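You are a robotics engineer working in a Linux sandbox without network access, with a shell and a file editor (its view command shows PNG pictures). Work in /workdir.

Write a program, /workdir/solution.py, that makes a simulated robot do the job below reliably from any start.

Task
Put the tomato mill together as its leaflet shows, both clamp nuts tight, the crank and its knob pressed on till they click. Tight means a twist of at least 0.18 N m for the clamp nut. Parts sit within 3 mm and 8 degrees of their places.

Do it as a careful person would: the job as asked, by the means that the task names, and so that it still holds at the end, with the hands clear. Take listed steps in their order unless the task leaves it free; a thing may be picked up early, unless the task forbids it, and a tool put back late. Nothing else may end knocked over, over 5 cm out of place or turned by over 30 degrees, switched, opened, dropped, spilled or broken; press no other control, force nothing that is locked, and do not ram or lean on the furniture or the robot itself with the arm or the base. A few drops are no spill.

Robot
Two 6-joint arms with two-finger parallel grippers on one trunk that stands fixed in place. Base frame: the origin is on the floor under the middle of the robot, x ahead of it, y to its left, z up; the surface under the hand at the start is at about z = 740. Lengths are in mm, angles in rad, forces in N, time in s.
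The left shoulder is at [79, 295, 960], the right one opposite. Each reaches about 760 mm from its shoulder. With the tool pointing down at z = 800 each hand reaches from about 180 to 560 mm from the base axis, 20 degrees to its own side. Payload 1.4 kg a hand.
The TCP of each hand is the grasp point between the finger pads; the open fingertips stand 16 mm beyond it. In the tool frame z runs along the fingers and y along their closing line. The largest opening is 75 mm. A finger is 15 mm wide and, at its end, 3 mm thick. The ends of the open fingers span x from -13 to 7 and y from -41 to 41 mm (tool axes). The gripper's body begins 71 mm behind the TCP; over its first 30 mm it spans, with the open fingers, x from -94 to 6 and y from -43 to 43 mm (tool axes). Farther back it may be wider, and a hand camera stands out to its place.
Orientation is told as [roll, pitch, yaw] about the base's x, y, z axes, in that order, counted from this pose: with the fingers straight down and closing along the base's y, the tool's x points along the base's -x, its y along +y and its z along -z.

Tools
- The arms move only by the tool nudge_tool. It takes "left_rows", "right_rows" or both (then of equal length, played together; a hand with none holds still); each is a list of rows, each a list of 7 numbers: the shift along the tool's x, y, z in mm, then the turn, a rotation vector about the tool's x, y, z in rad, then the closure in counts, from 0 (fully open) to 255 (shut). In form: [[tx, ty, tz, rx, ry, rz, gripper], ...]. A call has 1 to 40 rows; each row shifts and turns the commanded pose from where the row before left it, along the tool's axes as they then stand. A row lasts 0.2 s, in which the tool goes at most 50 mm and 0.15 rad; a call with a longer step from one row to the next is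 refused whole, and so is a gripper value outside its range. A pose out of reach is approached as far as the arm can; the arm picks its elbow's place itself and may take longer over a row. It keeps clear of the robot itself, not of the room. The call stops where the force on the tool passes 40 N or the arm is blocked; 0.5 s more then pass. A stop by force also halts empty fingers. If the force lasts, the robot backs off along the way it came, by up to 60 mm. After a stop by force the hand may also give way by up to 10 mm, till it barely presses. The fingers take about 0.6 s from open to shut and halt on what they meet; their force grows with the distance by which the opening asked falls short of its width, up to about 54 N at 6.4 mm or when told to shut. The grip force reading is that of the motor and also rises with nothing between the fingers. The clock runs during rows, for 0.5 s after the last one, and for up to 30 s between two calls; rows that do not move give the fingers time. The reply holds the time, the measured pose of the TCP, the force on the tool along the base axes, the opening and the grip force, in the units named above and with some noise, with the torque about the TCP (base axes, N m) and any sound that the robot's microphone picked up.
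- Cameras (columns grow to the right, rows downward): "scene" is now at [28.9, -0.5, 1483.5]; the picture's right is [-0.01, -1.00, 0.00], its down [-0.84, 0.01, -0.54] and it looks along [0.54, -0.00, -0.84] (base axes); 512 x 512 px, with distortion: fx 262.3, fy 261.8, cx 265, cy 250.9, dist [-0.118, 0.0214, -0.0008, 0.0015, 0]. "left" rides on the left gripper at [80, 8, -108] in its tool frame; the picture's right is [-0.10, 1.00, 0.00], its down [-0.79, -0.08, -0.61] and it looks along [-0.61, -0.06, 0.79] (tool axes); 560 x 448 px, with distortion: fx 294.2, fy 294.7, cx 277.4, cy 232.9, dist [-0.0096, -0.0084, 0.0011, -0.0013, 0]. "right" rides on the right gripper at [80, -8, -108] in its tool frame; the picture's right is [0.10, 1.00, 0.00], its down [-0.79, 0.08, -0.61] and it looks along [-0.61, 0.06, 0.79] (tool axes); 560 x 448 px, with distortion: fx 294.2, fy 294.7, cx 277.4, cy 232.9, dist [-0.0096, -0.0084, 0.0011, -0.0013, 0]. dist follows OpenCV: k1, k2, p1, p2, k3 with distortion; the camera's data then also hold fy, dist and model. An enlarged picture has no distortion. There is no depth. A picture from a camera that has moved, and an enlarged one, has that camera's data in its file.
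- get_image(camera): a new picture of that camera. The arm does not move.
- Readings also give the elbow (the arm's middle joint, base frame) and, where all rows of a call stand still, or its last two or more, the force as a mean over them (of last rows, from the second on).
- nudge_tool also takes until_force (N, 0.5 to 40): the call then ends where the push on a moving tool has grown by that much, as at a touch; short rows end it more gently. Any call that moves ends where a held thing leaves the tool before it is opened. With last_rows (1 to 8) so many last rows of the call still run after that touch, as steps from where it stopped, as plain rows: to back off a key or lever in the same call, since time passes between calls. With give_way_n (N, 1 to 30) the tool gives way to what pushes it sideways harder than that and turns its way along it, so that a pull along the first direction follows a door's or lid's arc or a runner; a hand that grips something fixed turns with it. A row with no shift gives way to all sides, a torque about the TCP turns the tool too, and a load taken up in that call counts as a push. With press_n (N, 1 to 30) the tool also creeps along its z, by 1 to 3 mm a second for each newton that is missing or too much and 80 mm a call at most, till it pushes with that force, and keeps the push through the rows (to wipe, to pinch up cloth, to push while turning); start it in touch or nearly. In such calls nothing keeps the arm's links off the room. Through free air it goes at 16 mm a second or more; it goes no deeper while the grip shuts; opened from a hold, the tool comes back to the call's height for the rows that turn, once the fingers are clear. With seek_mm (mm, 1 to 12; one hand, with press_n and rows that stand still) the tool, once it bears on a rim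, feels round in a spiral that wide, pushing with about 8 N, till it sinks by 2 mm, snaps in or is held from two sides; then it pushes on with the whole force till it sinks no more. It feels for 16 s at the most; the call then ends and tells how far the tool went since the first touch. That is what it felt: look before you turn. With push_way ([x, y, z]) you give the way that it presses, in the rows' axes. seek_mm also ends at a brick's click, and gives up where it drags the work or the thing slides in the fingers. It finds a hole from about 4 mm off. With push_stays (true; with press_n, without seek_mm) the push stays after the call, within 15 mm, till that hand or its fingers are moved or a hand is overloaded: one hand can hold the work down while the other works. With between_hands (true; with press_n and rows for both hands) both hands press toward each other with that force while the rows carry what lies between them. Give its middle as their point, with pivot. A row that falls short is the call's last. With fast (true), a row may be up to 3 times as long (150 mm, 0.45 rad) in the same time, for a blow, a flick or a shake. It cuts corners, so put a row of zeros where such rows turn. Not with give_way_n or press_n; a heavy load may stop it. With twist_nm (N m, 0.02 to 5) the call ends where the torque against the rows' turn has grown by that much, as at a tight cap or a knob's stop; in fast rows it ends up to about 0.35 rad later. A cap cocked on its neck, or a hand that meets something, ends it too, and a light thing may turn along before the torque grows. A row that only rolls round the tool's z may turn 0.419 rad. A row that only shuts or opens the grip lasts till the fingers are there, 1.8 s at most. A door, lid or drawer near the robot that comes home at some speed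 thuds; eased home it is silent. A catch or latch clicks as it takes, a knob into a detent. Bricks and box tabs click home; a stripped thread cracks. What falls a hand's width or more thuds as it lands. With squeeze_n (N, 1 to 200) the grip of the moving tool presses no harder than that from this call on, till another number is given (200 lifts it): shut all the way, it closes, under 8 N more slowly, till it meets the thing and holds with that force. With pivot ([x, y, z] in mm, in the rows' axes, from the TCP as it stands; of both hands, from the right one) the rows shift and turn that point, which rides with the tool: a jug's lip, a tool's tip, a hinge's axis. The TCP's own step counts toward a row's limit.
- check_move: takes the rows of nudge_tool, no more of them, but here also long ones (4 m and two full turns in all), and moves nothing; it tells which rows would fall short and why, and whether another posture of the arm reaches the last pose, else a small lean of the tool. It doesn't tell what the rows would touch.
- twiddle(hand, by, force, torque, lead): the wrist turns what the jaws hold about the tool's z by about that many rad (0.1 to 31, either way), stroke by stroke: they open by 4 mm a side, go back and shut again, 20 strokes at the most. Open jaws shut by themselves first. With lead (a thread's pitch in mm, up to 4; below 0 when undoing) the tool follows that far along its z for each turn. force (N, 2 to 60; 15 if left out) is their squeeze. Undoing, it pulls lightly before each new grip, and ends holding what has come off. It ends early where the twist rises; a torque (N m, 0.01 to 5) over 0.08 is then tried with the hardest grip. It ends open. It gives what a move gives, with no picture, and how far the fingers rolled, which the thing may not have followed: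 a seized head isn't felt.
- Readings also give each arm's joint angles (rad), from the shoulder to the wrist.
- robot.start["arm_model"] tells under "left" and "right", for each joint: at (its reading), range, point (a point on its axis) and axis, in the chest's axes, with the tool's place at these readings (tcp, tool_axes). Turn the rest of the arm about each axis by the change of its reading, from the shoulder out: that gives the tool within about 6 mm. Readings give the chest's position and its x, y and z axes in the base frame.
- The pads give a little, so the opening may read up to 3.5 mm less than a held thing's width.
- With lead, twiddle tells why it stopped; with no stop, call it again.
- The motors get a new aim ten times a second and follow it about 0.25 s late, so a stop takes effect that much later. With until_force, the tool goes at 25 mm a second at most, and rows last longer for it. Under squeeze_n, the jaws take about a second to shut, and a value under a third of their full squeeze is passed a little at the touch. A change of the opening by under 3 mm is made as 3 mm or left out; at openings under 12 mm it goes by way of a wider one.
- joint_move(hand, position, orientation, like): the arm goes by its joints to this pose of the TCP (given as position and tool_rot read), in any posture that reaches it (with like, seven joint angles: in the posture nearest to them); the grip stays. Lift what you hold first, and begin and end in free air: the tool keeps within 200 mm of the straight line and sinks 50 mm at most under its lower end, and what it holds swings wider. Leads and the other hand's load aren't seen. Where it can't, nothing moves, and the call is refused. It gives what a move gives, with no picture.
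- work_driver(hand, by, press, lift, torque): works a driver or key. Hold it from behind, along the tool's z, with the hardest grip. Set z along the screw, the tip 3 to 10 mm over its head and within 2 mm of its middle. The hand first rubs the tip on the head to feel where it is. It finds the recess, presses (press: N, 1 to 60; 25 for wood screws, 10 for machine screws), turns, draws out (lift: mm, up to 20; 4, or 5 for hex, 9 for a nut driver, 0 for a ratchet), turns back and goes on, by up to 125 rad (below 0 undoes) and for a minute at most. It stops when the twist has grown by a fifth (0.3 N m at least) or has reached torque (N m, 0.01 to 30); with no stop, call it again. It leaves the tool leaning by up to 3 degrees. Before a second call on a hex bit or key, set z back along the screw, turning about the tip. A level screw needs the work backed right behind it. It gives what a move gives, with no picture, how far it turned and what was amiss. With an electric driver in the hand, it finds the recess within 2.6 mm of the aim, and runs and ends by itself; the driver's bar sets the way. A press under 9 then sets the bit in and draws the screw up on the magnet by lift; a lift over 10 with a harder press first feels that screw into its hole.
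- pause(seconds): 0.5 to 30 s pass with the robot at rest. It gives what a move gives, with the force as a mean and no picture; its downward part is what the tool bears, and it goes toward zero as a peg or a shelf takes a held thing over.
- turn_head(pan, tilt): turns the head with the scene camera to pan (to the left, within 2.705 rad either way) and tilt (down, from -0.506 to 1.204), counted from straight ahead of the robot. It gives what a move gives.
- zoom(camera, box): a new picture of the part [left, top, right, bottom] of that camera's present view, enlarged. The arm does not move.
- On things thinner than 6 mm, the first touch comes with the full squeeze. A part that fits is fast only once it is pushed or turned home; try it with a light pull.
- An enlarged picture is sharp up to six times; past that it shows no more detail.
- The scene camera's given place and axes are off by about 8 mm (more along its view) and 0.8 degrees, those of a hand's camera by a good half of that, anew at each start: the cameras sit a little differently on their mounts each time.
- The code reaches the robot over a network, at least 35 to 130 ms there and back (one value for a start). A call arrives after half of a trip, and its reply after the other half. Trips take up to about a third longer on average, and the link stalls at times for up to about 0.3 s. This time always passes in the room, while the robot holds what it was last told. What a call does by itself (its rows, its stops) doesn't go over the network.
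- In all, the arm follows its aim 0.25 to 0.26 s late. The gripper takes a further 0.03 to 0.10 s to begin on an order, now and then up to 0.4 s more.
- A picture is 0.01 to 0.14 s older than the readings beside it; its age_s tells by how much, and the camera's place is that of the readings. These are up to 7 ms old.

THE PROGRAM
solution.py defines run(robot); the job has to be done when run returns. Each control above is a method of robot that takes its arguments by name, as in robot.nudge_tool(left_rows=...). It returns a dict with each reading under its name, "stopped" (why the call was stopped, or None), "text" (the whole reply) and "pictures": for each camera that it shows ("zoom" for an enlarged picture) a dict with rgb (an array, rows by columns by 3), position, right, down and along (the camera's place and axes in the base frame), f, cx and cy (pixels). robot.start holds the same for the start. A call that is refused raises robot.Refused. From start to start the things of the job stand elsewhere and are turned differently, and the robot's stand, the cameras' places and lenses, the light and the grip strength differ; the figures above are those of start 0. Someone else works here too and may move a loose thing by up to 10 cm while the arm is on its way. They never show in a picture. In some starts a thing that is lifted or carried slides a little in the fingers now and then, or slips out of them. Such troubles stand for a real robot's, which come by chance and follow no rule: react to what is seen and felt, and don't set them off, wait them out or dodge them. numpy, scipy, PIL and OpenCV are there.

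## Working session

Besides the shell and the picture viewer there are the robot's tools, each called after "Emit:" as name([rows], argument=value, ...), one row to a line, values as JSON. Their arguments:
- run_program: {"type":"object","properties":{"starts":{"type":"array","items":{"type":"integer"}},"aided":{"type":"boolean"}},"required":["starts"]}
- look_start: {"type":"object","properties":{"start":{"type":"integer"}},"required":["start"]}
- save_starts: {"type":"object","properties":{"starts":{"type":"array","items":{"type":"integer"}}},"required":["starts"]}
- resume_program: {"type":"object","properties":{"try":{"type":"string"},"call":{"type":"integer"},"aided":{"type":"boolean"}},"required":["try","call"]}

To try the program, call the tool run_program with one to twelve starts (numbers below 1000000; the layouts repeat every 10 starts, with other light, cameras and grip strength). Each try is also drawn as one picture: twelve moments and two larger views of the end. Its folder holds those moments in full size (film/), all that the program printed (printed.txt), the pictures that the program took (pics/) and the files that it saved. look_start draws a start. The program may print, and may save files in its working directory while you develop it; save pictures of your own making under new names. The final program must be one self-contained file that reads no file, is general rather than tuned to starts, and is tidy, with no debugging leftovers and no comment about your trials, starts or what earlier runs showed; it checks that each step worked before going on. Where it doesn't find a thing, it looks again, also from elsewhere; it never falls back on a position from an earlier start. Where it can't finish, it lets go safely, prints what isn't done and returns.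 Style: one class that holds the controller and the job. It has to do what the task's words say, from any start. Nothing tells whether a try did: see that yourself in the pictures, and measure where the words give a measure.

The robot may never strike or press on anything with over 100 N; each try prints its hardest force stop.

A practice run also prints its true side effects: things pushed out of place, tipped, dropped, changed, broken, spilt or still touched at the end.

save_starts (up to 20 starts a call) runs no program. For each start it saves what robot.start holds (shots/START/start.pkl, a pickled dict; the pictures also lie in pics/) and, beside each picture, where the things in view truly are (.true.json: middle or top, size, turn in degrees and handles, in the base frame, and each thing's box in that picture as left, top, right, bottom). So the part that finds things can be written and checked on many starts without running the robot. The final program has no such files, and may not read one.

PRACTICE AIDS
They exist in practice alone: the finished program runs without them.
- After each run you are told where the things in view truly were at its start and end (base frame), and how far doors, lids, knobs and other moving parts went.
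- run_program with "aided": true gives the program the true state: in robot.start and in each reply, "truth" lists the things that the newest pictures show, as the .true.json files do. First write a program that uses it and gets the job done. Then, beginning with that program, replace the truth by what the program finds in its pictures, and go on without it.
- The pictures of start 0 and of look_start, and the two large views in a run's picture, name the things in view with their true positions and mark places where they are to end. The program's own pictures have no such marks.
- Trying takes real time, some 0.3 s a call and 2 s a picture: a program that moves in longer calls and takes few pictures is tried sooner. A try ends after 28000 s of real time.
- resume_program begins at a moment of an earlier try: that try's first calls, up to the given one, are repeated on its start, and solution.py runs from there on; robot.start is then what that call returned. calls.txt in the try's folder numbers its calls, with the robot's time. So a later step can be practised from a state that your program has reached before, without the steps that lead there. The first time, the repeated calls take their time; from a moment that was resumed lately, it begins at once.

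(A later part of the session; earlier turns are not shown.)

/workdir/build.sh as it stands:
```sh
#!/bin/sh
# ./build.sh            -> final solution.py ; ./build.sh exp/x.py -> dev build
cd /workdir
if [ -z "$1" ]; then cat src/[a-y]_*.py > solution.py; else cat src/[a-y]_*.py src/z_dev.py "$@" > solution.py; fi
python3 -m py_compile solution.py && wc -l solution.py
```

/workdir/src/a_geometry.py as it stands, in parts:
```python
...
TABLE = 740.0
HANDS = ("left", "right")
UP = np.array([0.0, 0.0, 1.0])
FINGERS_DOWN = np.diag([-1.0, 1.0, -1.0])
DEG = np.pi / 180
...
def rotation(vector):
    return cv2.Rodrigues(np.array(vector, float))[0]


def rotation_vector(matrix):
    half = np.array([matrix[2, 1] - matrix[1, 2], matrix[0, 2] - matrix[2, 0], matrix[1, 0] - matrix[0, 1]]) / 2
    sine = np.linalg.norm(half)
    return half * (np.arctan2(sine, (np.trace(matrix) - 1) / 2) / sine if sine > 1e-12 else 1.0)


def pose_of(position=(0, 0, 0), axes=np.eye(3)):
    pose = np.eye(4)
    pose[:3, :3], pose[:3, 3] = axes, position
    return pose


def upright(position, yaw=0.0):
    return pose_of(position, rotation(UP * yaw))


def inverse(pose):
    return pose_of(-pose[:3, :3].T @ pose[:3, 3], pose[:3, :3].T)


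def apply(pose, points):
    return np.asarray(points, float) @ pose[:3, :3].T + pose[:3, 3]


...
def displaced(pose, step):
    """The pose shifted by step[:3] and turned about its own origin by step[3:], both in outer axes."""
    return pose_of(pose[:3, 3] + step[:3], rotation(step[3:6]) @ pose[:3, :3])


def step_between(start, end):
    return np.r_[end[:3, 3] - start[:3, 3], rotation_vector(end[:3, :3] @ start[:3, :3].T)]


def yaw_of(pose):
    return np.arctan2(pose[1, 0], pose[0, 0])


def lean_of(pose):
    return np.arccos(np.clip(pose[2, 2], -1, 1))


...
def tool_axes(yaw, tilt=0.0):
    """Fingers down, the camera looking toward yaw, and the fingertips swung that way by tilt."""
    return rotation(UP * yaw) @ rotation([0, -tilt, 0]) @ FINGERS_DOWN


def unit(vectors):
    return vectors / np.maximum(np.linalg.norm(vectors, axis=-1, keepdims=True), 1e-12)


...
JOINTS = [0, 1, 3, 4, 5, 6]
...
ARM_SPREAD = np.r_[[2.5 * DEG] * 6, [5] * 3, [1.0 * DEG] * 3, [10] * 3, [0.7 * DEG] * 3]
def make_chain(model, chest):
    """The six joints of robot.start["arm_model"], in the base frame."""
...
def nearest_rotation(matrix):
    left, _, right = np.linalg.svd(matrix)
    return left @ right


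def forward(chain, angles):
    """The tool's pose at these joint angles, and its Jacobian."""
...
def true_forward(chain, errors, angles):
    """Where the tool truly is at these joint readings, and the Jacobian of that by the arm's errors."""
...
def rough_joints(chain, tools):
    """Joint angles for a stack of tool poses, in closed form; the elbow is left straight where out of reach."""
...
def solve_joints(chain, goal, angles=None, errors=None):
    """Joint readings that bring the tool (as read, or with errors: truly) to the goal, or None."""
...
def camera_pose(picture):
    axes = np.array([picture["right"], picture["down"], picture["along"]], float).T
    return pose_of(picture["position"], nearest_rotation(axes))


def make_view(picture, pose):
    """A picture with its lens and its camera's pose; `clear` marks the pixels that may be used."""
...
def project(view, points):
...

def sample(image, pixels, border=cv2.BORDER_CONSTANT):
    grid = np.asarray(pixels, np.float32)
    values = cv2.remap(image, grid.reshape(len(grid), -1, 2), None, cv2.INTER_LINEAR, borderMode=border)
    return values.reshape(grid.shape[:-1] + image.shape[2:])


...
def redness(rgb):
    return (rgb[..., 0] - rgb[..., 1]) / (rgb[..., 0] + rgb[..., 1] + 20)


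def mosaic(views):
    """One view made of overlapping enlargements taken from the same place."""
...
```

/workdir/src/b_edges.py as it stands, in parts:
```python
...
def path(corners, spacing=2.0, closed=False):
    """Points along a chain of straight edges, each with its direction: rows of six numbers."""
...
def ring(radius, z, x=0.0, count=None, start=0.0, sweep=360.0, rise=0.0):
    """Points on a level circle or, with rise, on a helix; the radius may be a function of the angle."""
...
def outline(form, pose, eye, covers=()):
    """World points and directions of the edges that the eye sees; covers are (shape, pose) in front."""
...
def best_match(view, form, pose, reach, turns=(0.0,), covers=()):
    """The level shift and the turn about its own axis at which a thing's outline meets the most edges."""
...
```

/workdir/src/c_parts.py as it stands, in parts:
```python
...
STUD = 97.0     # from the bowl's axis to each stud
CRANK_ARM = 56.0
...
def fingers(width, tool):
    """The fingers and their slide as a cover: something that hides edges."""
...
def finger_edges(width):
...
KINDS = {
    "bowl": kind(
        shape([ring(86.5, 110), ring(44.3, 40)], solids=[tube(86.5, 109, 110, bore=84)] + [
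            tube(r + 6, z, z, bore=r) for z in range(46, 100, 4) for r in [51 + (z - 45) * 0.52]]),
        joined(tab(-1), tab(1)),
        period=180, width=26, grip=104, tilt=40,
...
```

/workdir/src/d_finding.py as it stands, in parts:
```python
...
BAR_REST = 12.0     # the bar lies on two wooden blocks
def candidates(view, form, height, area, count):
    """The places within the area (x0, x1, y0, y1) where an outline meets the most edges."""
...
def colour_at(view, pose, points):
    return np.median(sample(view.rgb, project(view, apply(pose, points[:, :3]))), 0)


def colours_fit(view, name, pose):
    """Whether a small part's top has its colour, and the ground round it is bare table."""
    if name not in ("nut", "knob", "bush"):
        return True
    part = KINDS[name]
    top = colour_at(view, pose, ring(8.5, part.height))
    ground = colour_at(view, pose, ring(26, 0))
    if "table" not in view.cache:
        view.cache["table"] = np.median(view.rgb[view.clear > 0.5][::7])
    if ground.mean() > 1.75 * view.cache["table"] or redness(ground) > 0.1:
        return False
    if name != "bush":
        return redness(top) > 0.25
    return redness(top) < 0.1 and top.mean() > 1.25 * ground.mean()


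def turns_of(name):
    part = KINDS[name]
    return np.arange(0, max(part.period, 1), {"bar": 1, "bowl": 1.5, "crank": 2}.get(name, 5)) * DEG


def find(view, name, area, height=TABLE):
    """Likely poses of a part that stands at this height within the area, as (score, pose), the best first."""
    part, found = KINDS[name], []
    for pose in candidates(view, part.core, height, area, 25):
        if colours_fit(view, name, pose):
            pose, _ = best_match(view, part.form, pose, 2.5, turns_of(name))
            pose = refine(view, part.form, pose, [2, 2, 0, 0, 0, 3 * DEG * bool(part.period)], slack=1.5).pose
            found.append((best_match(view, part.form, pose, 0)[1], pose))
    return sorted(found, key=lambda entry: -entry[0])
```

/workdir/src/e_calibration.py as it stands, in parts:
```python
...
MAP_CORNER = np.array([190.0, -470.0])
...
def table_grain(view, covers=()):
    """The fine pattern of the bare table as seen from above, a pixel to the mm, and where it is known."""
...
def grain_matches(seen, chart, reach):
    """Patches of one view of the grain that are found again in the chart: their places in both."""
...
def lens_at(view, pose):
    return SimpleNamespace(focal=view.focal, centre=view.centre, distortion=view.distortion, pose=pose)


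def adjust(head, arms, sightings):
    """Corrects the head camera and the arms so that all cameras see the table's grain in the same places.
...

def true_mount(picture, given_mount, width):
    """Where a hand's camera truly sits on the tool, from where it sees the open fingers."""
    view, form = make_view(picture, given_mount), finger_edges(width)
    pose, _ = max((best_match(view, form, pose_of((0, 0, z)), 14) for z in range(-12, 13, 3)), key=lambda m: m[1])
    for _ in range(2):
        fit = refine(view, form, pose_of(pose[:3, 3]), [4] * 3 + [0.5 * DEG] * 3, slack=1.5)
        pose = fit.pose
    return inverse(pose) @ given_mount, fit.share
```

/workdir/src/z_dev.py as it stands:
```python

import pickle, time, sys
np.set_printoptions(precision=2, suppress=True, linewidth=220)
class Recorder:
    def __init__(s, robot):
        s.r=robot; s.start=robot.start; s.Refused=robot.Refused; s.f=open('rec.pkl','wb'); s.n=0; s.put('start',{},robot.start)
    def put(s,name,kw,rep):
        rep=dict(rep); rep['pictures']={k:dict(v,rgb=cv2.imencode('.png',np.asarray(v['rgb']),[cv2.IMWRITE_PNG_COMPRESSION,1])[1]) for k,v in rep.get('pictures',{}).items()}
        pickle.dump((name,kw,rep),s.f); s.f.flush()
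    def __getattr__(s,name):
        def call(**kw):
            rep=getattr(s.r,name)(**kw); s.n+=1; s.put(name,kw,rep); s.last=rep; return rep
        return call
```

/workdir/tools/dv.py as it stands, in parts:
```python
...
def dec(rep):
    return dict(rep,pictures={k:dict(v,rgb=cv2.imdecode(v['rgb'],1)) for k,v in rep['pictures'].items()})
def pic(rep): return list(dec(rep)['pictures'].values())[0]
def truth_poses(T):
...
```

View /workdir/tmp/a.png

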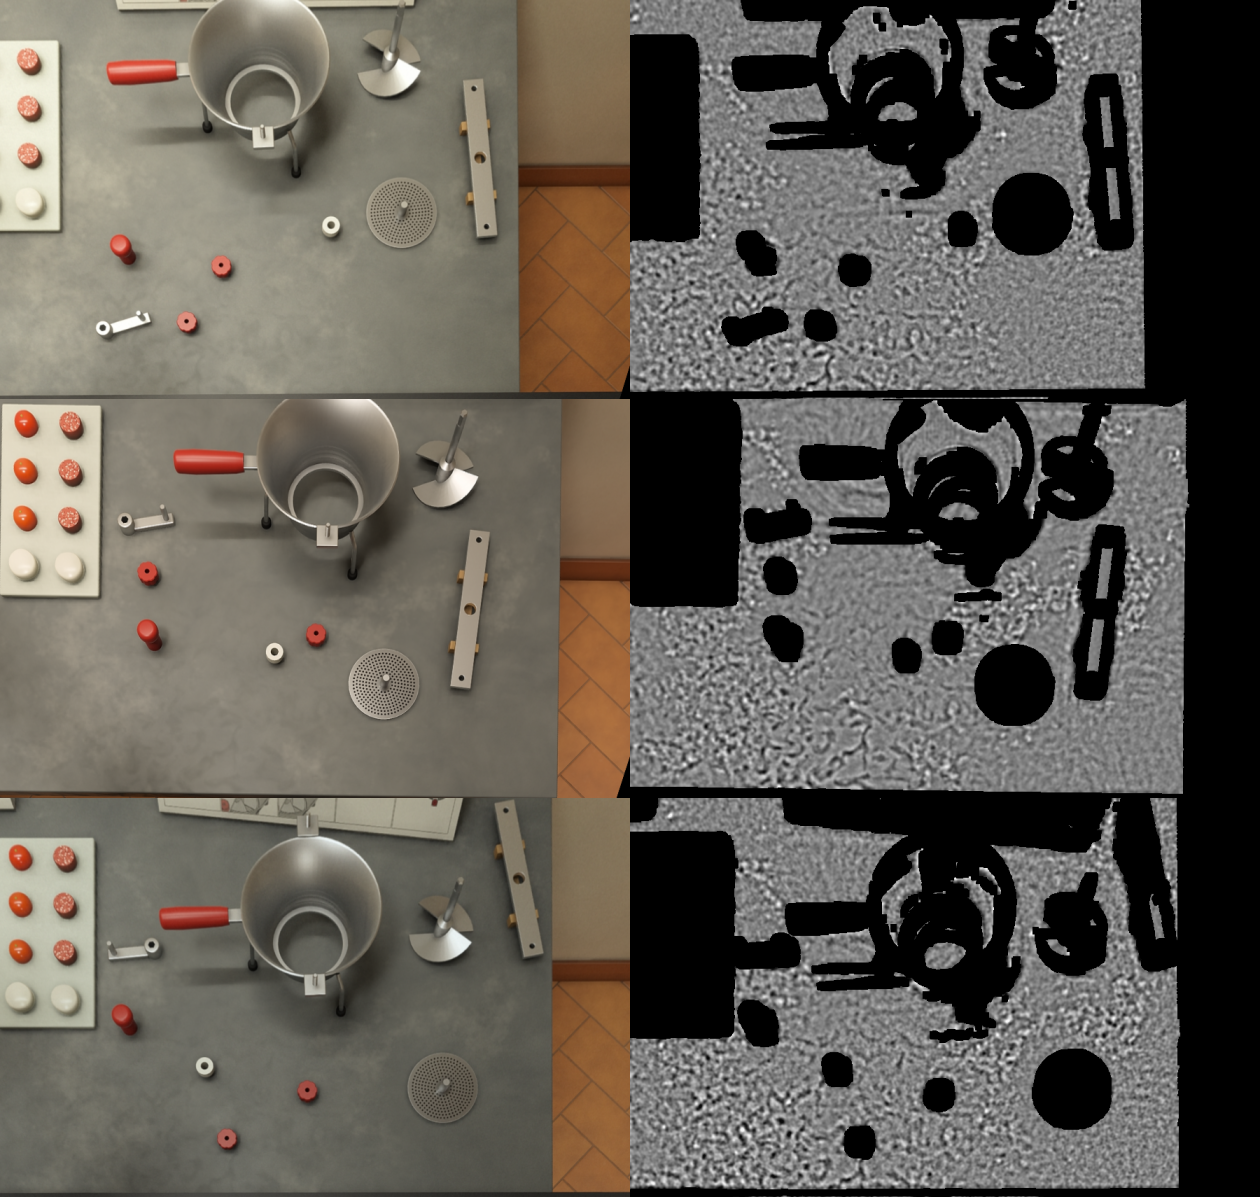

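```bash
cd /workdir && python3 - <<'E'
s=open('src/d_finding.py').read()
a=s.index("def colours_fit"); b=s.index("def turns_of")
s=s[:a]+'''def colours_fit(view, name, pose):
    """Tells the small round parts from each other and from the food on the white board."""
    if name not in ("nut", "knob", "bush"):
        return True
    top, middle = (colour_at(view, pose, ring(radius, KINDS[name].height)) for radius in (8.5, 1))
    if (redness(top) > 0.11) == (name == "bush") or (middle[0] < 0.65 * top[0]) == (name == "knob"):
        return False
    if "table" not in view.cache:
        view.cache["table"] = np.median(view.rgb[view.clear > 0.5][::7])
    return name != "knob" or colour_at(view, pose, ring(26, 0)).mean() < 1.5 * view.cache["table"]


'''+s[b:]
s=s.replace("for pose in candidates(view, part.core, height, area, 25):","for pose in candidates(view, part.core, height, area, 4 if name in (\"bowl\", \"disc\") else 25):")
s+='''

def with_handle_left(view, pose):
    """The bowl's pose, turned so that its y axis points along the red handle."""
    handle = path([(0, 115, 108), (0, 180, 108)])
    return max((pose, pose @ upright((0, 0, 0), np.pi)), key=lambda p: redness(colour_at(view, p, handle)))
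'''
open('src/d_finding.py','w').write(s)
E
cat > src/f_planning.py <<'E'


# ---------------------------------------------------------------- reach and room

LEAST_ELBOW = 0.78      # a straighter arm doesn't follow its readings
GAPE = 22.0             # how much wider than a part the fingers come down over it


def hand_spheres(width):
    """Spheres (x, y, z, radius) in the tool's frame that enclose fingers, gripper and camera."""
    spheres = [(87, 0, -117, 28), (55, 0, -118, 14), (25, 0, -118, 14), (-44, 0, -125, 38), (-44, 0, -160, 38)]
    spheres += [(x, y, -82, 19) for x in (-10, -33, -56, -79) for y in (-30, 0, 30)]
    for z, back, radius in ((13, -6, 3), (5, -12, 4), (-5, -20, 5), (-20, -30, 7), (-38, -42, 10), (-56, -56, 14)):
        spheres += [(x, side * (width / 2 + radius * 0.8), z, radius)
                    for x in np.linspace(7 - radius, back, 4) for side in (-1, 1)]
    return np.array(spheres, float)


def part_spheres(part, hold):
    """Spheres round the underside of a part that has this pose in the tool's frame."""
    points = np.vstack([ring(radius - 3, 3, count=12)[:, :3] + (x, y, 0) for x, y, radius, _ in part.bulk])
    return np.c_[apply(hold, points), np.full(len(points), 3.0)]


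def bulk_at(part, pose):
    """The part's enclosing cylinders in the world."""
    return np.c_[apply(pose, part.bulk[:, :3] * (1, 1, 0))[:, :2], part.bulk[:, 2], part.bulk[:, 3] + pose[2, 3]]


def clearance(tools, spheres, obstacles):
    """For each of a stack of tool poses, the least gap between the spheres and the obstacles."""
    gaps = []
    for tool in tools:
        centres = apply(tool, spheres[:, :3])
        aside = np.linalg.norm(centres[:, None, :2] - obstacles[:, :2], axis=2) - obstacles[:, 2]
        above = centres[:, 2:] - obstacles[:, 3]
        gap = np.where((aside > 0) & (above > 0), np.hypot(aside, above), np.maximum(aside, above)).min(1)
        gap = np.minimum(gap, np.maximum(centres[:, 0] - 160, centres[:, 2] - 900))     # the robot's own plate
        gap[0] = min(gap[0], centres[0, 2] - TABLE - 15)                                # the camera over the table
        gaps.append((gap - spheres[:, 3]).min())
    return np.array(gaps)


def level_gap(bulk, obstacles):
    """The least gap between two sets of cylinders as seen from above."""
    return (np.linalg.norm(bulk[:, None, :2] - obstacles[:, :2], axis=2) - bulk[:, 2:3] - obstacles[:, 2]).min()


def joint_room(arm, tools):
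    """For a stack of true tool poses, how far (rad) the nearest joint is from its limit."""
    shoulder = pose_of(arm.chain.points[0])
    plain = shoulder @ inverse(displaced(shoulder, arm.errors[12:])) @ tools @ pose_of(-arm.errors[6:9])
    angles = rough_joints(arm.chain, plain)
    low, high = arm.chain.limits.T + np.abs(arm.errors[:6]) * [[1], [-1]] + [[0.06], [-0.06]]
    low[2] = LEAST_ELBOW
    return np.minimum(angles - low, high - angles).min(-1)


def grasp_at(part, place, yaw, tilt):
    """The tool's pose for gripping a part whose foot is at this place."""
    axes, ahead = tool_axes(yaw, tilt), 5 * np.clip(tilt / (25 * DEG), -1, 1)
    tip = place + UP * (part.grip + (6.5 - abs(ahead)) * abs(np.sin(tilt)))
    return pose_of(tip - axes @ (ahead, 0, 16), axes)


def raised(tools, height):
    return tools + np.outer([0, 0, height, 0], [0, 0, 0, 1])


def grasp_costs(arm, tools, rise, spheres, obstacles):
    """How awkward each of these grasps is, coming down on it from `rise` above; infinite if it can't be."""
    room = np.minimum(joint_room(arm, tools), joint_room(arm, raised(tools, rise)))
    costs, able = np.full(len(tools), np.inf), np.flatnonzero(room > 0)
    gaps = clearance(tools[able], spheres, obstacles)
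    roll = rough_joints(arm.chain, tools[able])[:, 5]
    costs[able] = np.where(gaps > 5, 4 * roll ** 2 + 30 * np.maximum(0.2 - room[able], 0) + np.maximum(20 - gaps, 0), np.inf)
    return costs


def drawn_in(arm, tool):
    """The pose itself, or the nearest one toward the shoulder that the arm can take."""
    inward = unit((arm.chain.points[0] - tool[:3, 3]) * (1, 1, 0))
    for k in range(25):
        pose = displaced(tool, np.r_[3 * k * inward, k * DEG * np.cross(UP, inward)])
        if joint_room(arm, pose) > 0:
            break
    return pose


def joint_route(chain, stations, pace=34.0):
    """Postures, one a row, that lead through these ones with the joints turning evenly."""
    route = []
    for start, end in zip(stations, stations[1:]):
        poses = [forward(chain, posture)[0] for posture in np.linspace(start, end, 7)]
        steps = np.array([step_between(a, b) for a, b in zip(poses, poses[1:])])
        longest = max(np.linalg.norm(steps[:, :3], axis=1).max(), 280 * np.linalg.norm(steps[:, 3:], axis=1).max())
        route += list(np.linspace(start, end, int(6 * longest / pace) + 2)[1:])
    return route
E
cat > src/m_robot.py <<'E'


# ---------------------------------------------------------------- the robot and its job

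WORK_PLACE = upright((400, 0, TABLE), -90 * DEG)    # here each hand reaches one stud from straight above
SEARCH_AREA = (225, 720, -470, 380)
BRIGHT_ENOUGH = {"bowl": 0.3, "disc": 0.48, "paddle": 0.42, "bar": 0.5, "bush": 0.65, "nut": 0.62, "crank": 0.5, "knob": 0.5}


class MillAssembler:
    """The controller of both arms, and the job.  A step that has failed raises RuntimeError."""

    def __init__(self, robot):
        self.robot = robot
        self.reading = robot.start
        self.head = SimpleNamespace(errors=np.zeros(6), first_view=None, given=None, bare=None)
        self.sightings = []
        self.things = {name: SimpleNamespace(name=name, kind=name.split()[0], part=KINDS[name.split()[0]],
                                             pose=None, in_bowl=None, hold=None)
                       for name in ("bowl", "disc", "paddle", "bar", "bush", "nut 1", "nut 2", "crank", "knob")}
        self.bowl = self.things["bowl"]
        self.blocks = np.zeros((0, 4))
        chest = pose_of(self.reading["chest position"], nearest_rotation(np.array(self.reading["chest axes"]).T))
        self.arms = []
        for name, side in zip(HANDS, (1, -1)):
            arm = SimpleNamespace(name=name, side=side, errors=np.zeros(len(ARM_SPREAD)), closure=0, held=None,
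                                  parked=False, chain=make_chain(self.reading["arm_model"][name], chest))
            arm.aim = self.read_pose(arm)
            arm.mount = arm.given_mount = inverse(arm.aim) @ camera_pose(self.reading["pictures"][name])
            self.arms.append(arm)

    # ------------------------------------------------------------ readings

    def read(self, arm, what):
        return np.array(self.reading[f"{arm.name}_{what}"], float)

    def read_pose(self, arm):
        roll, pitch, yaw = self.read(arm, "tool_rot")
        axes = rotation([0, 0, yaw]) @ rotation([0, pitch, 0]) @ rotation([roll, 0, 0]) @ FINGERS_DOWN
        return pose_of(self.read(arm, "position"), axes)

    def angles(self, arm, read_pose=None):
        """The joint angles, taken from the pose as read, which is steadier than their own readings."""
        rough = self.read(arm, "joint angles")[JOINTS]
        fine = solve_joints(arm.chain, self.read_pose(arm) if read_pose is None else read_pose, rough)
        return rough if fine is None else fine

    def tool(self, arm, read_pose=None):
        """Where the tool truly is."""
        return true_forward(arm.chain, arm.errors, self.angles(arm, read_pose))[0]

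    def width(self, arm):
        return float(self.read(arm, "gripper_width"))

    # ------------------------------------------------------------ moving

    def posture(self, arm, tool):
        angles = solve_joints(arm.chain, tool, errors=arm.errors)
        if angles is None:
            raise RuntimeError(f"the {arm.name} hand can't reach {tool[:3, 3].round()}")
        return angles

    def send(self, arm, postures, **options):
        """Aims the joints at these postures, one a row.  Tells whether all rows were played."""
        arm.parked = False
        for first in range(0, len(postures), 40):
            rows, aim = [], arm.aim
            for posture in postures[first:first + 40]:
                pose = forward(arm.chain, posture)[0]
                step, aim = inverse(aim) @ pose, pose
                rows.append(np.r_[step[:3, 3], rotation_vector(step[:3, :3])].round(6).tolist() + [arm.closure])
            self.reading = self.robot.nudge_tool(**{f"{arm.name}_rows": rows}, **options)
            arm.aim = self.read_pose(arm) if self.reading["stopped"] else aim
            if self.reading["stopped"]:
                return False
        return True

    def set_fingers(self, arm, width, **options):
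        arm.closure = int(round(255 * np.clip(1 - width / 75, 0, 1)))
        self.reading = self.robot.nudge_tool(**{f"{arm.name}_rows": [[0] * 6 + [arm.closure]]}, **options)

    def glide(self, arm, goal, pace=12.0, gain=1.0, **options):
        """Moves the aim in a straight line by as much as the tool is off the goal."""
        aim, step = self.tool(arm, arm.aim), gain * step_between(self.tool(arm), goal)
        count = int(max(np.linalg.norm(step[:3]), 150 * np.linalg.norm(step[3:])) / pace) + 1
        return self.send(arm, [self.posture(arm, displaced(aim, step * (k + 1) / count)) for k in range(count)], **options)

    def settle(self, arm, goal, within=0.7, tries=5):
        """Works off what the joints' friction has left of the way to the goal."""
        for _ in range(tries):
            miss = step_between(self.tool(arm), goal)
            if np.linalg.norm(miss[:3]) < within:
                break
            self.glide(arm, goal, gain=min(0.9, 4 / np.linalg.norm(miss[:3])))

    def obstacles(self, *without):
        """Cylinders round all that stands on the table, but for the things named."""
        return np.vstack([self.blocks, [(0, 0, 1, 0)]] + [
            bulk_at(thing.part, thing.pose) for thing in self.things.values()
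            if thing.pose is not None and thing.hold is None and thing.name not in without])

    def travel(self, arm, goal):
        """Takes the hand to the goal through free air, over whatever stands in the way."""
        start = self.tool(arm, arm.aim)
        spheres, obstacles = hand_spheres(self.width(arm)), self.obstacles()
        if arm.held:
            spheres = np.vstack([spheres, part_spheres(arm.held.part, arm.held.hold)])
        wanted = min(22.0, *(clearance([start, goal], spheres, obstacles) - 2))
        for height in (0, 850, 890, 930, 970, 1010):
            over = [drawn_in(arm, raised(end, height - end[2, 3])) for end in (start, goal) if end[2, 3] < height]
            route = joint_route(arm.chain, [self.posture(arm, pose) for pose in [start, *over, goal]])
            tools = [true_forward(arm.chain, arm.errors, posture)[0] for posture in route]
            if clearance(tools, spheres, obstacles).min() >= wanted:
                break
        before = route[-2] if len(route) > 1 else self.angles(arm, arm.aim)
        route[-1:] = [before + share * (route[-1] - before) for share in (0.65, 0.92, 1.0)]
        if not self.send(arm, route):
            raise RuntimeError(f"the {arm.name} hand was stopped on its way: {self.reading['stopped']}")

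    def park(self, arm):
        """Takes the hand aside, out of the other's way and out of the head's view."""
        if not arm.parked:
            self.travel(arm, pose_of((250, 450 * arm.side, 1000), tool_axes(30 * DEG * arm.side)))
            arm.parked = True

    def other(self, arm):
        return self.arms[arm is self.arms[0]]
E
cat > src/n_seeing.py <<'E'

    # ------------------------------------------------------------ seeing

    def picture(self, camera, box=None):
        if box is None:
            return self.robot.get_image(camera=camera)["pictures"][camera]
        return self.robot.zoom(camera=camera, box=box)["pictures"]["zoom"]

    def look(self, arm, box=None):
        """A view from a hand's camera; it also tells the tool's pose and the fingers that are in the way."""
        picture = self.picture(arm.name, box)
        angles = self.angles(arm, camera_pose(picture) @ inverse(arm.given_mount))
        tool = true_forward(arm.chain, arm.errors, angles)[0]
        view = make_view(picture, tool @ arm.mount)
        view.angles, view.tool, view.fingers = angles, tool, [fingers(self.width(arm), tool)]
        if arm.held:
            arm.held.pose = tool @ arm.held.hold
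        return view

    def close_up(self, arm, points):
        """An enlarged view of these points from a hand's camera."""
        return self.look(arm, box_around(lens_at(arm.lens, self.tool(arm) @ arm.mount), points, arm.lens.clear.shape))

    def covers(self, view, thing):
        """All that may hide some of the thing in this view."""
        return view.fingers + [(other.part.form, other.pose) for other in self.things.values()
                               if other is not thing and other.pose is not None]

    def overview(self):
        """The whole table as the head sees it, put together from enlargements."""
        for arm in self.arms:
            self.park(arm)
        picture = self.picture("scene")
        if self.head.given is None:
            self.head.given = camera_pose(picture)
        lens, views = make_view(picture, displaced(self.head.given, self.head.errors)), []
        for x in (350, 620):
            for y in (290, 0, -290):
                corners = [(x + dx, y + dy, TABLE) for dx in (-150, 150) for dy in (-165, 165)]
                views.append(make_view(self.picture("scene", box_around(lens, corners, lens.clear.shape)), lens.pose))
        view = mosaic(views)
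        view.fingers = []
        return view

    def survey(self):
        """Finds the bowl and all loose parts anew.  One that isn't seen has no pose afterwards."""
        view = self.overview()
        if self.head.first_view is None:
            self.head.first_view = view
        self.head.bare = cv2.distanceTransform(table_grain(view)[1].astype(np.uint8), cv2.DIST_L2, 3)
        loose = [thing for thing in self.things.values() if thing.in_bowl is None and thing.hold is None]
        found = []
        for name in sorted({thing.kind for thing in loose}):
            found += [(score, name, pose) for score, pose in find(view, name, SEARCH_AREA, TABLE + BAR_REST * (name == "bar"))
                      if score > BRIGHT_ENOUGH[name]]
        for thing in loose:
            thing.pose = None
        for _, name, pose in sorted(found, key=lambda entry: -entry[0]):
            taken = any(np.linalg.norm(thing.pose[:2, 3] - pose[:2, 3]) < 23 for thing in loose if thing.pose is not None)
            waiting = [thing for thing in loose if thing.kind == name and thing.pose is None]
            if waiting and not taken:
                waiting[0].pose = pose
        if self.bowl.pose is None:
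            raise RuntimeError("the bowl isn't to be seen")
        self.place_bowl(with_handle_left(view, self.bowl.pose))
        bar = self.things["bar"]
        if bar.pose is not None and bar.in_bowl is None and bar.hold is None:
            self.blocks = np.c_[apply(bar.pose, [(-50, 0, 0), (50, 0, 0)])[:, :2], [(21, TABLE + BAR_REST)] * 2]

    def place_bowl(self, pose):
        """Notes where the bowl stands, and with it all that is fitted to it."""
        self.bowl.pose = pose
        for thing in self.things.values():
            if thing.in_bowl is not None:
                thing.pose = pose @ thing.in_bowl

    def learn(self, arm, view, reaches=(8,)):
        """Refines the arm's model from where a view of its camera shows the table's grain."""
        head, play, sighting = self.head, np.zeros(6), None
        for reach in reaches:
            head.first_view.pose = displaced(head.given, head.errors)
            view.pose = displaced(view.tool, play) @ arm.mount
            pairs = grain_matches(table_grain(view, view.fingers), table_grain(head.first_view), reach)
            if len(pairs):
                sighting = SimpleNamespace(
                    hand=HANDS.index(arm.name), angles=view.angles, play=play, lens=lens_at(view, None),
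                    pixels=project(view, pairs[:, 0]), head_pixels=project(head.first_view, pairs[:, 1]))
                adjust(head, self.arms, self.sightings + [sighting])
                play = sighting.play
            view.tool = true_forward(arm.chain, arm.errors, view.angles)[0]
            view.pose, view.fingers = view.tool @ arm.mount, [fingers(self.width(arm), view.tool)]
        if sighting:
            self.sightings.append(sighting)
        return sighting is not None

    def calibrate(self, arm):
        """Learns where the hand and its camera truly are, by looking at the table from several poses."""
        self.park(self.other(arm))
        views = []
        for x, y, z, yaw, tilt in ((330, 230, 940, -20, 0), (330, 130, 940, -100, 5), (380, 70, 935, -40, 0),
                                   (360, 60, 940, 30, 5), (380, 130, 945, -45, 30), (480, 180, 945, -35, 15)):
            self.travel(arm, pose_of((x, y * arm.side, z), tool_axes(yaw * arm.side * DEG, tilt * DEG)))
            views.append(self.look(arm))
        arm.lens = views[0]
        arm.mount = true_mount(views, arm.given_mount, self.width(arm))
        learnt = 0
        for view in views:
            view.tool = true_forward(arm.chain, arm.errors, view.angles)[0]
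            view.fingers = [fingers(self.width(arm), view.tool)]
            learnt += self.learn(arm, view, (50, 6))
        if learnt < 4:
            raise RuntimeError(f"the {arm.name} hand's camera doesn't make out the table")

    def spot(self, view, thing, reach, turn=0.0, form=None):
        """Where a thing stands, within reach (mm) and turn (degrees) of where it is expected, and how well it shows."""
        form, covers = form or thing.part.form, self.covers(view, thing)
        turn *= bool(thing.part.period)
        pose, _ = best_match(view, form, thing.pose, reach, np.arange(-turn, turn + 1, 1.5) * DEG, covers)
        return refine(view, form, pose, [2, 2, 0, 0, 0, 2 * DEG * bool(turn)], covers)

    def track_bowl(self, view, reach=12.0):
        fit = self.spot(view, self.bowl, reach, 1.5 * round(reach / 3))
        if fit.share < 0.35:
            raise RuntimeError("the bowl isn't where it was")
        self.place_bowl(fit.pose)

    def check_hold(self, arm, view):
        """Measures how the held part sits in the fingers."""
        thing = arm.held
        local = SimpleNamespace(**{**vars(view), "pose": arm.mount})
        covers = [fingers(self.width(arm), np.eye(4))]
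        pose, _ = max((best_match(local, thing.part.form, raised(thing.hold, z), 4, covers=covers) for z in (0, -2, 2, 4, 6)),
                      key=lambda match: match[1])
        fit = refine(local, thing.part.form, pose, [2, 1, 2, 0.7 * DEG, 3 * DEG, 3 * DEG * bool(thing.part.period)], covers)
        if fit.share < 0.35:
            raise RuntimeError(f"the {thing.kind} doesn't sit in the fingers as it should")
        thing.hold, thing.pose = fit.pose, view.tool @ fit.pose
E
cat > src/o_handling.py <<'E'

    # ------------------------------------------------------------ choosing grasps

    def grasps(self, arm, thing, pose, tilt, rise, obstacles):
        """A part's grasps all round, at this pose and with this tilt of the tool, and their costs."""
        yaws = yaw_of(pose) + np.arange(0, 360, 180 if thing.kind == "bar" else 10) * DEG
        tools = np.array([grasp_at(thing.part, pose[:3, 3], yaw, tilt * DEG) for yaw in yaws])
        return tools, grasp_costs(arm, tools, rise, hand_spheres(thing.part.width + GAPE), obstacles)

    def plan_carry(self, thing, start, goals, arms, fitting, obstacles=None):
        """The easiest way to take a part from a pose to one of the goals in one grip, or None."""
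        if obstacles is None:
            obstacles = self.obstacles(thing.name)
        rise = thing.part.entry + 38 if fitting else 25
        at_goal = bulk_at(self.bowl.part, WORK_PLACE if thing.kind != "disc" else goals[0] @ upright((0, 0, -40))) if fitting else obstacles
        if fitting and thing.kind != "disc":
            at_goal = obstacles[:0 + len(self.blocks) + 1]
        best = None
        for arm in arms:
            for tilt in range(0, (thing.part.tilt if fitting else 45) + 1, 5):
                if best and 0.4 * tilt > best.cost:
                    break
                picks, pick_costs = self.grasps(arm, thing, start, tilt, thing.part.height - thing.part.grip + 15, obstacles)
                for goal in goals if np.isfinite(pick_costs).any() else ():
                    puts, put_costs = self.grasps(arm, thing, goal, tilt, rise, at_goal)
                    i, j = [(pick_costs + put_costs).argmin()] * 2 if thing.part.period else (pick_costs.argmin(), put_costs.argmin())
                    cost = pick_costs[i] + put_costs[j] + 0.4 * tilt
                    if cost < (best.cost if best else np.inf):
                        best = SimpleNamespace(arm=arm, cost=cost, pick=picks[i], goal=puts[j] @ inverse(picks[i]) @ start)
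        return best

    def plan_detour(self, thing, goals, arms, keep_free):
        """A carry to a free spot of the table from which the part can later be fitted."""
        obstacles = np.vstack([self.obstacles(thing.name), keep_free])
        later = np.vstack([self.obstacles(thing.name, "bowl"), bulk_at(self.bowl.part, self.work_place)])
        spots = []
        for x in range(260, 521, 20):
            for y in range(-380, 381, 20):
                for turn in (0, -40, 40) if thing.part.period else (0,):
                    pose = upright((x, y, TABLE), yaw_of(thing.pose) + turn * DEG)
                    bulk = bulk_at(thing.part, pose)
                    gap = level_gap(bulk, obstacles)
                    if gap > 25 and (sample(self.head.bare, (bulk[:, :2] - MAP_CORNER)[:, ::-1]) > bulk[:, 2] + 8).all():
                        stretch = min(np.linalg.norm(pose[:2, 3] - arm.chain.points[0, :2]) for arm in arms)
                        way = np.linalg.norm(pose[:2, 3] - thing.pose[:2, 3])
                        spots.append((0.2 * way + max(stretch - 370, 0) + 2 * max(65 - gap, 0), pose))
        plans = []
        for rank, pose in sorted(spots, key=lambda spot: spot[0])[:150]:
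            onward = self.plan_carry(thing, pose, goals, arms, True, later)
            plan = onward and self.plan_carry(thing, thing.pose, [pose], self.arms, False)
            if plan:
                plans.append((plan.cost + onward.cost + 0.1 * rank, plan))
            if len(plans) == 6:
                break
        if not plans:
            raise RuntimeError(f"there is no way to bring the {thing.kind} within reach")
        return min(plans, key=lambda entry: entry[0])[1]

    # ------------------------------------------------------------ picking up and putting down

    def pick(self, thing, plan):
        """Grips a part and lifts it.  Gives False if it turns out to stand elsewhere than planned for."""
        arm, part, expected = plan.arm, thing.part, thing.pose
        self.park(self.other(arm))
        self.set_fingers(arm, part.width + GAPE)
        above = raised(plan.pick, part.height - part.grip + 15)
        self.travel(arm, drawn_in(arm, raised(above, 25)))
        view = self.look(arm)
        self.learn(arm, view)
        fit = self.spot(view, thing, 10, 6)
        if fit.share < 0.45:
            self.survey()
            return False
        thing.pose = fit.pose
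        grasp = thing.pose @ inverse(expected) @ plan.pick
        self.glide(arm, raised(grasp, part.height - part.grip + 6))
        self.glide(arm, raised(grasp, 1.5), 8)
        self.settle(arm, grasp)
        self.set_fingers(arm, 0)
        if abs(self.width(arm) - part.width + 1) > 3.5:
            self.set_fingers(arm, part.width + GAPE)
            self.glide(arm, above)
            raise RuntimeError(f"the fingers missed the {thing.kind}")
        thing.hold = inverse(self.tool(arm)) @ thing.pose
        thing.hold[1, 3] = 0
        arm.held = thing
        self.glide(arm, raised(self.tool(arm), 25), 8)
        return True

    def put_down(self, arm, goal):
        thing = arm.held
        self.travel(arm, raised(goal @ inverse(thing.hold), 22))
        self.check_hold(arm, self.close_up(arm, self.extent(thing, self.tool(arm) @ thing.hold)))
        tool = goal @ inverse(thing.hold)
        self.glide(arm, raised(tool, 3), 8)
        self.glide(arm, raised(tool, -3), 3)
        self.let_go(arm)
        thing.pose = upright(np.r_[thing.pose[:2, 3], TABLE], yaw_of(thing.pose))

    def let_go(self, arm):
        """Eases off, opens the fingers and draws them up clear of the part."""
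        thing, tool = arm.held, self.tool(arm)
        self.send(arm, [self.angles(arm)])
        self.set_fingers(arm, thing.part.width + 14)
        thing.pose, thing.hold, arm.held = tool @ thing.hold, None, None
        self.glide(arm, raised(tool, thing.part.height - thing.part.grip + 15))

    @staticmethod
    def extent(thing, pose):
        """Points that frame a part with a little to spare."""
        return apply(pose, np.vstack([ring(radius + 5, z, count=8)[:, :3] + (x, y, 0)
                                      for x, y, radius, top in thing.part.bulk for z in (-4, top + 3)]))

    # ------------------------------------------------------------ bringing the bowl within reach

    def bowl_track(self):
        """The poses through which the bowl slides to the work place."""
        step = step_between(self.bowl.pose, WORK_PLACE)
        count = int(max(np.linalg.norm(step[:3]) / 7, abs(step[5]) / 0.05)) + 2
        return np.array([displaced(self.bowl.pose, step * share) for share in np.linspace(0, 1, count)])

    def pull_bowl(self):
        """Takes the bowl by a tab and slides it to the work place."""
        spheres, obstacles, options = hand_spheres(50), self.obstacles("bowl"), []
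        for arm in self.arms:
            for side in (-1, 1):
                for tilt in range(10, 46, 5):
                    grasp = grasp_at(self.bowl.part, np.array([side * 107.0, 0, 0]), (side + 1) * np.pi / 2, tilt * DEG)
                    cost = grasp_costs(arm, self.bowl_track()[::-3] @ grasp, 45, spheres, obstacles).max()
                    options.append((cost + 0.2 * tilt, arm, grasp))
        cost, arm, grasp = min(options, key=lambda option: option[0])
        if not np.isfinite(cost):
            raise RuntimeError("neither hand can pull the bowl nearer")
        self.park(self.other(arm))
        self.set_fingers(arm, 50)
        self.travel(arm, raised(self.bowl.pose @ grasp, 45))
        self.track_bowl(self.look(arm))
        self.glide(arm, self.bowl.pose @ grasp)
        self.settle(arm, self.bowl.pose @ grasp, 1.2)
        self.set_fingers(arm, 0)
        if abs(self.width(arm) - self.bowl.part.width) < 4:
            self.send(arm, [self.posture(arm, tool) for tool in raised(self.bowl_track() @ grasp, 8)])
            self.send(arm, [self.posture(arm, raised(self.tool(arm), TABLE + grasp[2, 3] - self.tool(arm)[2, 3]))] * 2)
            pose = self.tool(arm) @ inverse(grasp)
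            self.place_bowl(upright(np.r_[pose[:2, 3], TABLE], yaw_of(pose)))
        self.set_fingers(arm, 50)
        self.glide(arm, raised(self.tool(arm), 50))
        self.track_bowl(self.look(arm), 25)
E
cat > src/p_job.py <<'E'

    # ------------------------------------------------------------ the job

    def get_ready(self):
        self.reading = self.robot.turn_head(pan=0.0, tilt=1.05)
        self.survey()
        for arm in self.arms:
            self.calibrate(arm)
        self.survey()

    def seats(self, thing):
        """The poses that will do for a part in the mill, and the hands that may fit it."""
        bowl, arms = self.work_place, self.arms
        if thing.kind == "nut":
            nuts = sorted((self.things["nut 1"], self.things["nut 2"]), key=lambda nut: -nut.pose[1, 3])
            arm = arms[nuts[1] is thing]
            return [bowl @ upright((-STUD * arm.side, 0, thing.part.seat))], [arm]
        if thing.kind == "knob":
            return [bowl @ upright((0, -CRANK_ARM, thing.part.seat))], arms
        turns = {"bar": (0, 180), "paddle": (-90, 90), "crank": (-90,)}.get(thing.kind, (0,))
        return [bowl @ upright((0, 0, thing.part.seat), turn * DEG) for turn in turns], arms

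    def make_room(self):
        """Sets aside whatever lies in the bowl's way or would be out of the fingers' reach beside it."""
        self.work_place = WORK_PLACE
        for _ in range(12):
            lane = np.array([(*pose[:2, 3], 100, 0) for pose in self.bowl_track()] + [(*WORK_PLACE[:2, 3], 115, 0)])
            lane = np.vstack([lane, bulk_at(self.bowl.part, WORK_PLACE) + (0, 0, 20, 0)])
            in_way = [thing for thing in self.things.values() if thing is not self.bowl and thing.pose is not None
                      and level_gap(bulk_at(thing.part, thing.pose), lane) < 5]
            if not in_way:
                return
            thing = min(in_way, key=lambda thing: thing.pose[0, 3])
            plan = self.plan_detour(thing, *self.seats(thing), lane)
            if self.pick(thing, plan):
                self.put_down(plan.arm, plan.goal)
E
python3 - <<'E'
s=open('/workdir/src/e_calibration.py').read()
a=s.index("def true_mount")
s=s[:a]+'''def true_mount(views, given_mount, width):
    """Where a hand's camera truly sits on the tool, from where its views show the open fingers."""
    form, steps = finger_edges(width), []
    for view in views:
        view = SimpleNamespace(**{**vars(view), "pose": given_mount, "cache": {}})
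        pose, _ = max((best_match(view, form, pose_of((0, 0, z)), 14) for z in range(-12, 13, 3)), key=lambda m: m[1])
        for _ in range(2):
            pose = refine(view, form, pose_of(pose[:3, 3]), [4] * 3 + [0.5 * DEG] * 3, slack=1.5).pose
        steps.append(step_between(np.eye(4), pose))
    return inverse(displaced(np.eye(4), np.median(steps, 0))) @ given_mount
'''
open('/workdir/src/e_calibration.py','w').write(s)
s=open('/workdir/src/a_geometry.py').read()
s=s.replace('''def sample(image''','''def box_around(view, points, size):
    """The box of a picture of this size (rows, columns) to enlarge for seeing these points."""
    size, pixels = np.array(size[::-1]), project(view, points)
    low, high = np.clip(pixels.min(0), 0, size), np.clip(pixels.max(0), 0, size)
    half = size * max(((high - low) / size).max(), 1 / 5) / 2
    middle = np.clip((low + high) / 2, half, size - half)
    return [int(round(edge)) for edge in np.r_[middle - half, middle + half]]


def sample(image''')
open('/workdir/src/a_geometry.py','w').write(s)
E
cat >> src/z_dev.py <<'E'
D6=np.array([1,1,1,57.3,57.3,57.3])
def fmt(v,p=1): return '['+' '.join('%.*f'%(p,x) for x in np.ravel(v))+']'
def ps(T): return 'None' if T is None else fmt(T[:3,3])+' y%.1f l%.1f'%(yaw_of(T)/DEG,lean_of(T)/DEG)
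class Dev(MillAssembler):
    def __init__(s,robot):
        robot=Recorder(robot); super().__init__(robot); Dev.lf=open('log.txt','w'); Dev.ff=open('fits.pkl','wb'); Dev.me=s; Dev.t0=time.time()
    def log(s,*a):
        print('%d t%.0f r%.0f'%(s.robot.n,s.reading['time_s'],time.time()-Dev.t0),*a,file=Dev.lf,flush=True)
    def dump(s,tag):
        for v in [s.head.first_view]+[getattr(a,'lens',None) for a in s.arms]:
            if v is not None: v.cache={}
        pickle.dump({k:v for k,v in vars(s).items() if k not in('robot','reading')},open(f'state_{tag}.pkl','wb')); s.log('STATE',tag,'call',s.robot.n)
    def load(s,run,tag): vars(s).update(pickle.load(open(f'/workdir/runs/{run}/state_{tag}.pkl','rb')))
    def truth(s,*names):
        T=s.robot.get_image(camera='scene').get('truth',[])
        s.log('TRUTH',*['%s %s y%d t%d z%s;'%(t['name'].split()[-1],fmt(t['centre'][:2],0),t['yaw'],t['tilt'],fmt(t['foot_top_z'],0)) for t in T if t['name'].split()[-1] in (names or KINDS)])
    def state(s,arm,tag=''):
        T=s.tool(arm); A=s.tool(arm,arm.aim); r=s.reading
        extra={k:v for k,v in r.items() if not k.startswith(('left_','right_','chest','head')) and k not in('text','time_s','pictures','truth','arm_model') and v}
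        s.log(' ',tag,arm.name[0],ps(T@pose_of(axes=FINGERS_DOWN)),'lag',fmt(step_between(T,A)*D6),'F',fmt(s.read(arm,'ft_force')),'M',fmt(s.read(arm,'moment'),2),'w',s.width(arm),extra or '')
    def send(s,arm,postures,**o):
        r=super().send(arm,postures,**o); s.state(arm,'mv%d'%len(postures)); return r
    def set_fingers(s,arm,w,**o):
        super().set_fingers(arm,w,**o); s.state(arm,'grip')
    def look(s,arm,box=None):
        v=super().look(arm,box); v.call=s.robot.n; return v
    def survey(s,*a,**k):
        super().survey(*a,**k); s.log('SURVEY',*[f'{t.name} {ps(t.pose)};' for t in s.things.values()])
    def learn(s,arm,view,*a):
        r=super().learn(arm,view,*a); x=s.sightings[-1] if r else None
        s.log('  learn',r and (len(x.pixels),round(x.miss,2),fmt(x.play*D6,2))); return r
    def pick(s,thing,plan):
        s.log('PICK',thing.name,plan.arm.name,ps(thing.pose),'tool',ps(plan.pick@pose_of(axes=FINGERS_DOWN)),'goal',ps(plan.goal),'cost %.1f'%plan.cost); return super().pick(thing,plan)
    def check_hold(s,arm,view,*a,**k):
        h=arm.held.hold; r=super().check_hold(arm,view,*a,**k); s.log('  hold change',fmt(step_between(h,arm.held.hold)*D6,2)); return r
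_refine=refine
def refine(view,form,pose,spread,covers=(),slack=1.0):
    r=_refine(view,form,pose,spread,covers,slack)
    name=next((k for k,p in KINDS.items() if p.form is form),None) or getattr(form,'name',None)
    if hasattr(view,'call') and sys._getframe(1).f_code.co_name!='true_mount':
        px=project(view,outline(form,r.pose,view.pose[:3,3],covers)[0])
        pickle.dump(dict(call=view.call,name=name,px=px,pose=r.pose,cam=view.pose,share=r.share,by=sys._getframe(1).f_code.co_name,tool=view.tool,things={t.name:t.pose for t in Dev.me.things.values()}),Dev.ff); Dev.ff.flush()
        Dev.me.log('  fit',name,ps(r.pose),'share %.2f n%d'%(r.share,r.count))
    return r
E
cat > exp/d2.py <<'E'
def run(robot):
    import traceback
    m=Dev(robot)
    try:
        m.get_ready(); m.truth(); m.dump('ready')
        m.make_room(); m.dump('room')
        m.pull_bowl(); m.truth(); m.work_place=m.bowl.pose; m.dump('pulled')
    except Exception: m.log(traceback.format_exc()); print('EXC')
E
./build.sh exp/d2.py
cat > tools/fake.py <<'E'
# offline smoke test: ideal robot for planning only
import sys; sys.path.insert(0,'tools')
from dv import *
def planner(s):
    st=pickle.load(open(f'/workdir/shots/{s}/start.pkl','rb')); m=MillAssembler(SimpleNamespace(start=st))
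    T=truth_poses(json.load(open(f'/workdir/shots/{s}/pics/000_scene.true.json'))['things'])
    if s%10==9 and len(T)<9: T.append(('nut',upright((624,254,740))))
    for n,p in T: next(t for t in m.things.values() if t.kind==n and t.pose is None).pose=p
    b=np.zeros((570,900),np.uint8); b[35:,int(m.things['bar'].pose[1,3]-40+470):]=1; b[230:,int(m.bowl.pose[1,3]+280+470):]=0
    m.head.bare=cv2.distanceTransform(b,cv2.DIST_L2,3)
    m.blocks=np.c_[apply(m.things['bar'].pose, [(-50, 0, 0), (50, 0, 0)])[:, :2], [(21, TABLE + BAR_REST)] * 2]
    return m
def desc(t,p): return '%s %s t%d (%d,%d)>(%d,%d) c%d'%(t.name,p.arm.name[0],round(180-lean_of(p.pick)/DEG),*t.pose[:2,3],*p.goal[:2,3],p.cost)
if __name__=='__main__':
  for s in map(int,sys.argv[1:]):
    m=planner(s); t0=time.time(); o=[]
    def pick(t,p): o.append(desc(t,p)); t.pose=p.goal; return False
    m.pick=pick; m.make_room(); m.place_bowl(WORK_PLACE); o.append('|')
    for t in list(m.things.values())[1:]:
        g,a=m.seats(t); p=m.plan_carry(t,t.pose,g,a,True)
        if not p:
            try: pick(t,m.plan_detour(t,g,a,np.zeros((0,4)))); p=m.plan_carry(t,t.pose,g,a,True)
            except RuntimeError as e: o.append('FAIL '+t.name); continue
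        o.append('%s:%s%d c%d'%(t.name,p.arm.name[0],round(180-lean_of(p.pick)/DEG),p.cost)); t.pose=p.goal
    print(s,'%.0fs'%(time.time()-t0),'; '.join(o))
E
export OMP_NUM_THREADS=1 OPENBLAS_NUM_THREADS=1; python3 tools/fake.py 0 1 2 3 4 > tmp/o1 2>&1 & python3 tools/fake.py 5 6 7 8 9 > tmp/o2 2>&1; wait; cat tmp/o1 tmp/o2
```

```text
1339 solution.py
Traceback (most recent call last):
  File "/workdir/tools/fake.py", line 3, in <module>
    from dv import *
  File "/workdir/tools/dv.py", line 5, in <module>
    for _f in sorted(glob.glob('/workdir/src/[a-y]_*.py')): exec(compile(open(_f).read(),_f,'exec'))
                                                                 ~~~~~~~^^^^^^^^^^^^^^^^^^^^^^^^^^^
  File "/workdir/src/n_seeing.py", line 4
    def picture(self, camera, box=None):
IndentationError: unexpected indent
Traceback (most recent call last):
  File "/workdir/tools/fake.py", line 3, in <module>
    from dv import *
  File "/workdir/tools/dv.py", line 5, in <module>
    for _f in sorted(glob.glob('/workdir/src/[a-y]_*.py')): exec(compile(open(_f).read(),_f,'exec'))
                                                                 ~~~~~~~^^^^^^^^^^^^^^^^^^^^^^^^^^^
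  File "/workdir/src/n_seeing.py", line 4
    def picture(self, camera, box=None):
IndentationError: unexpected indent
```

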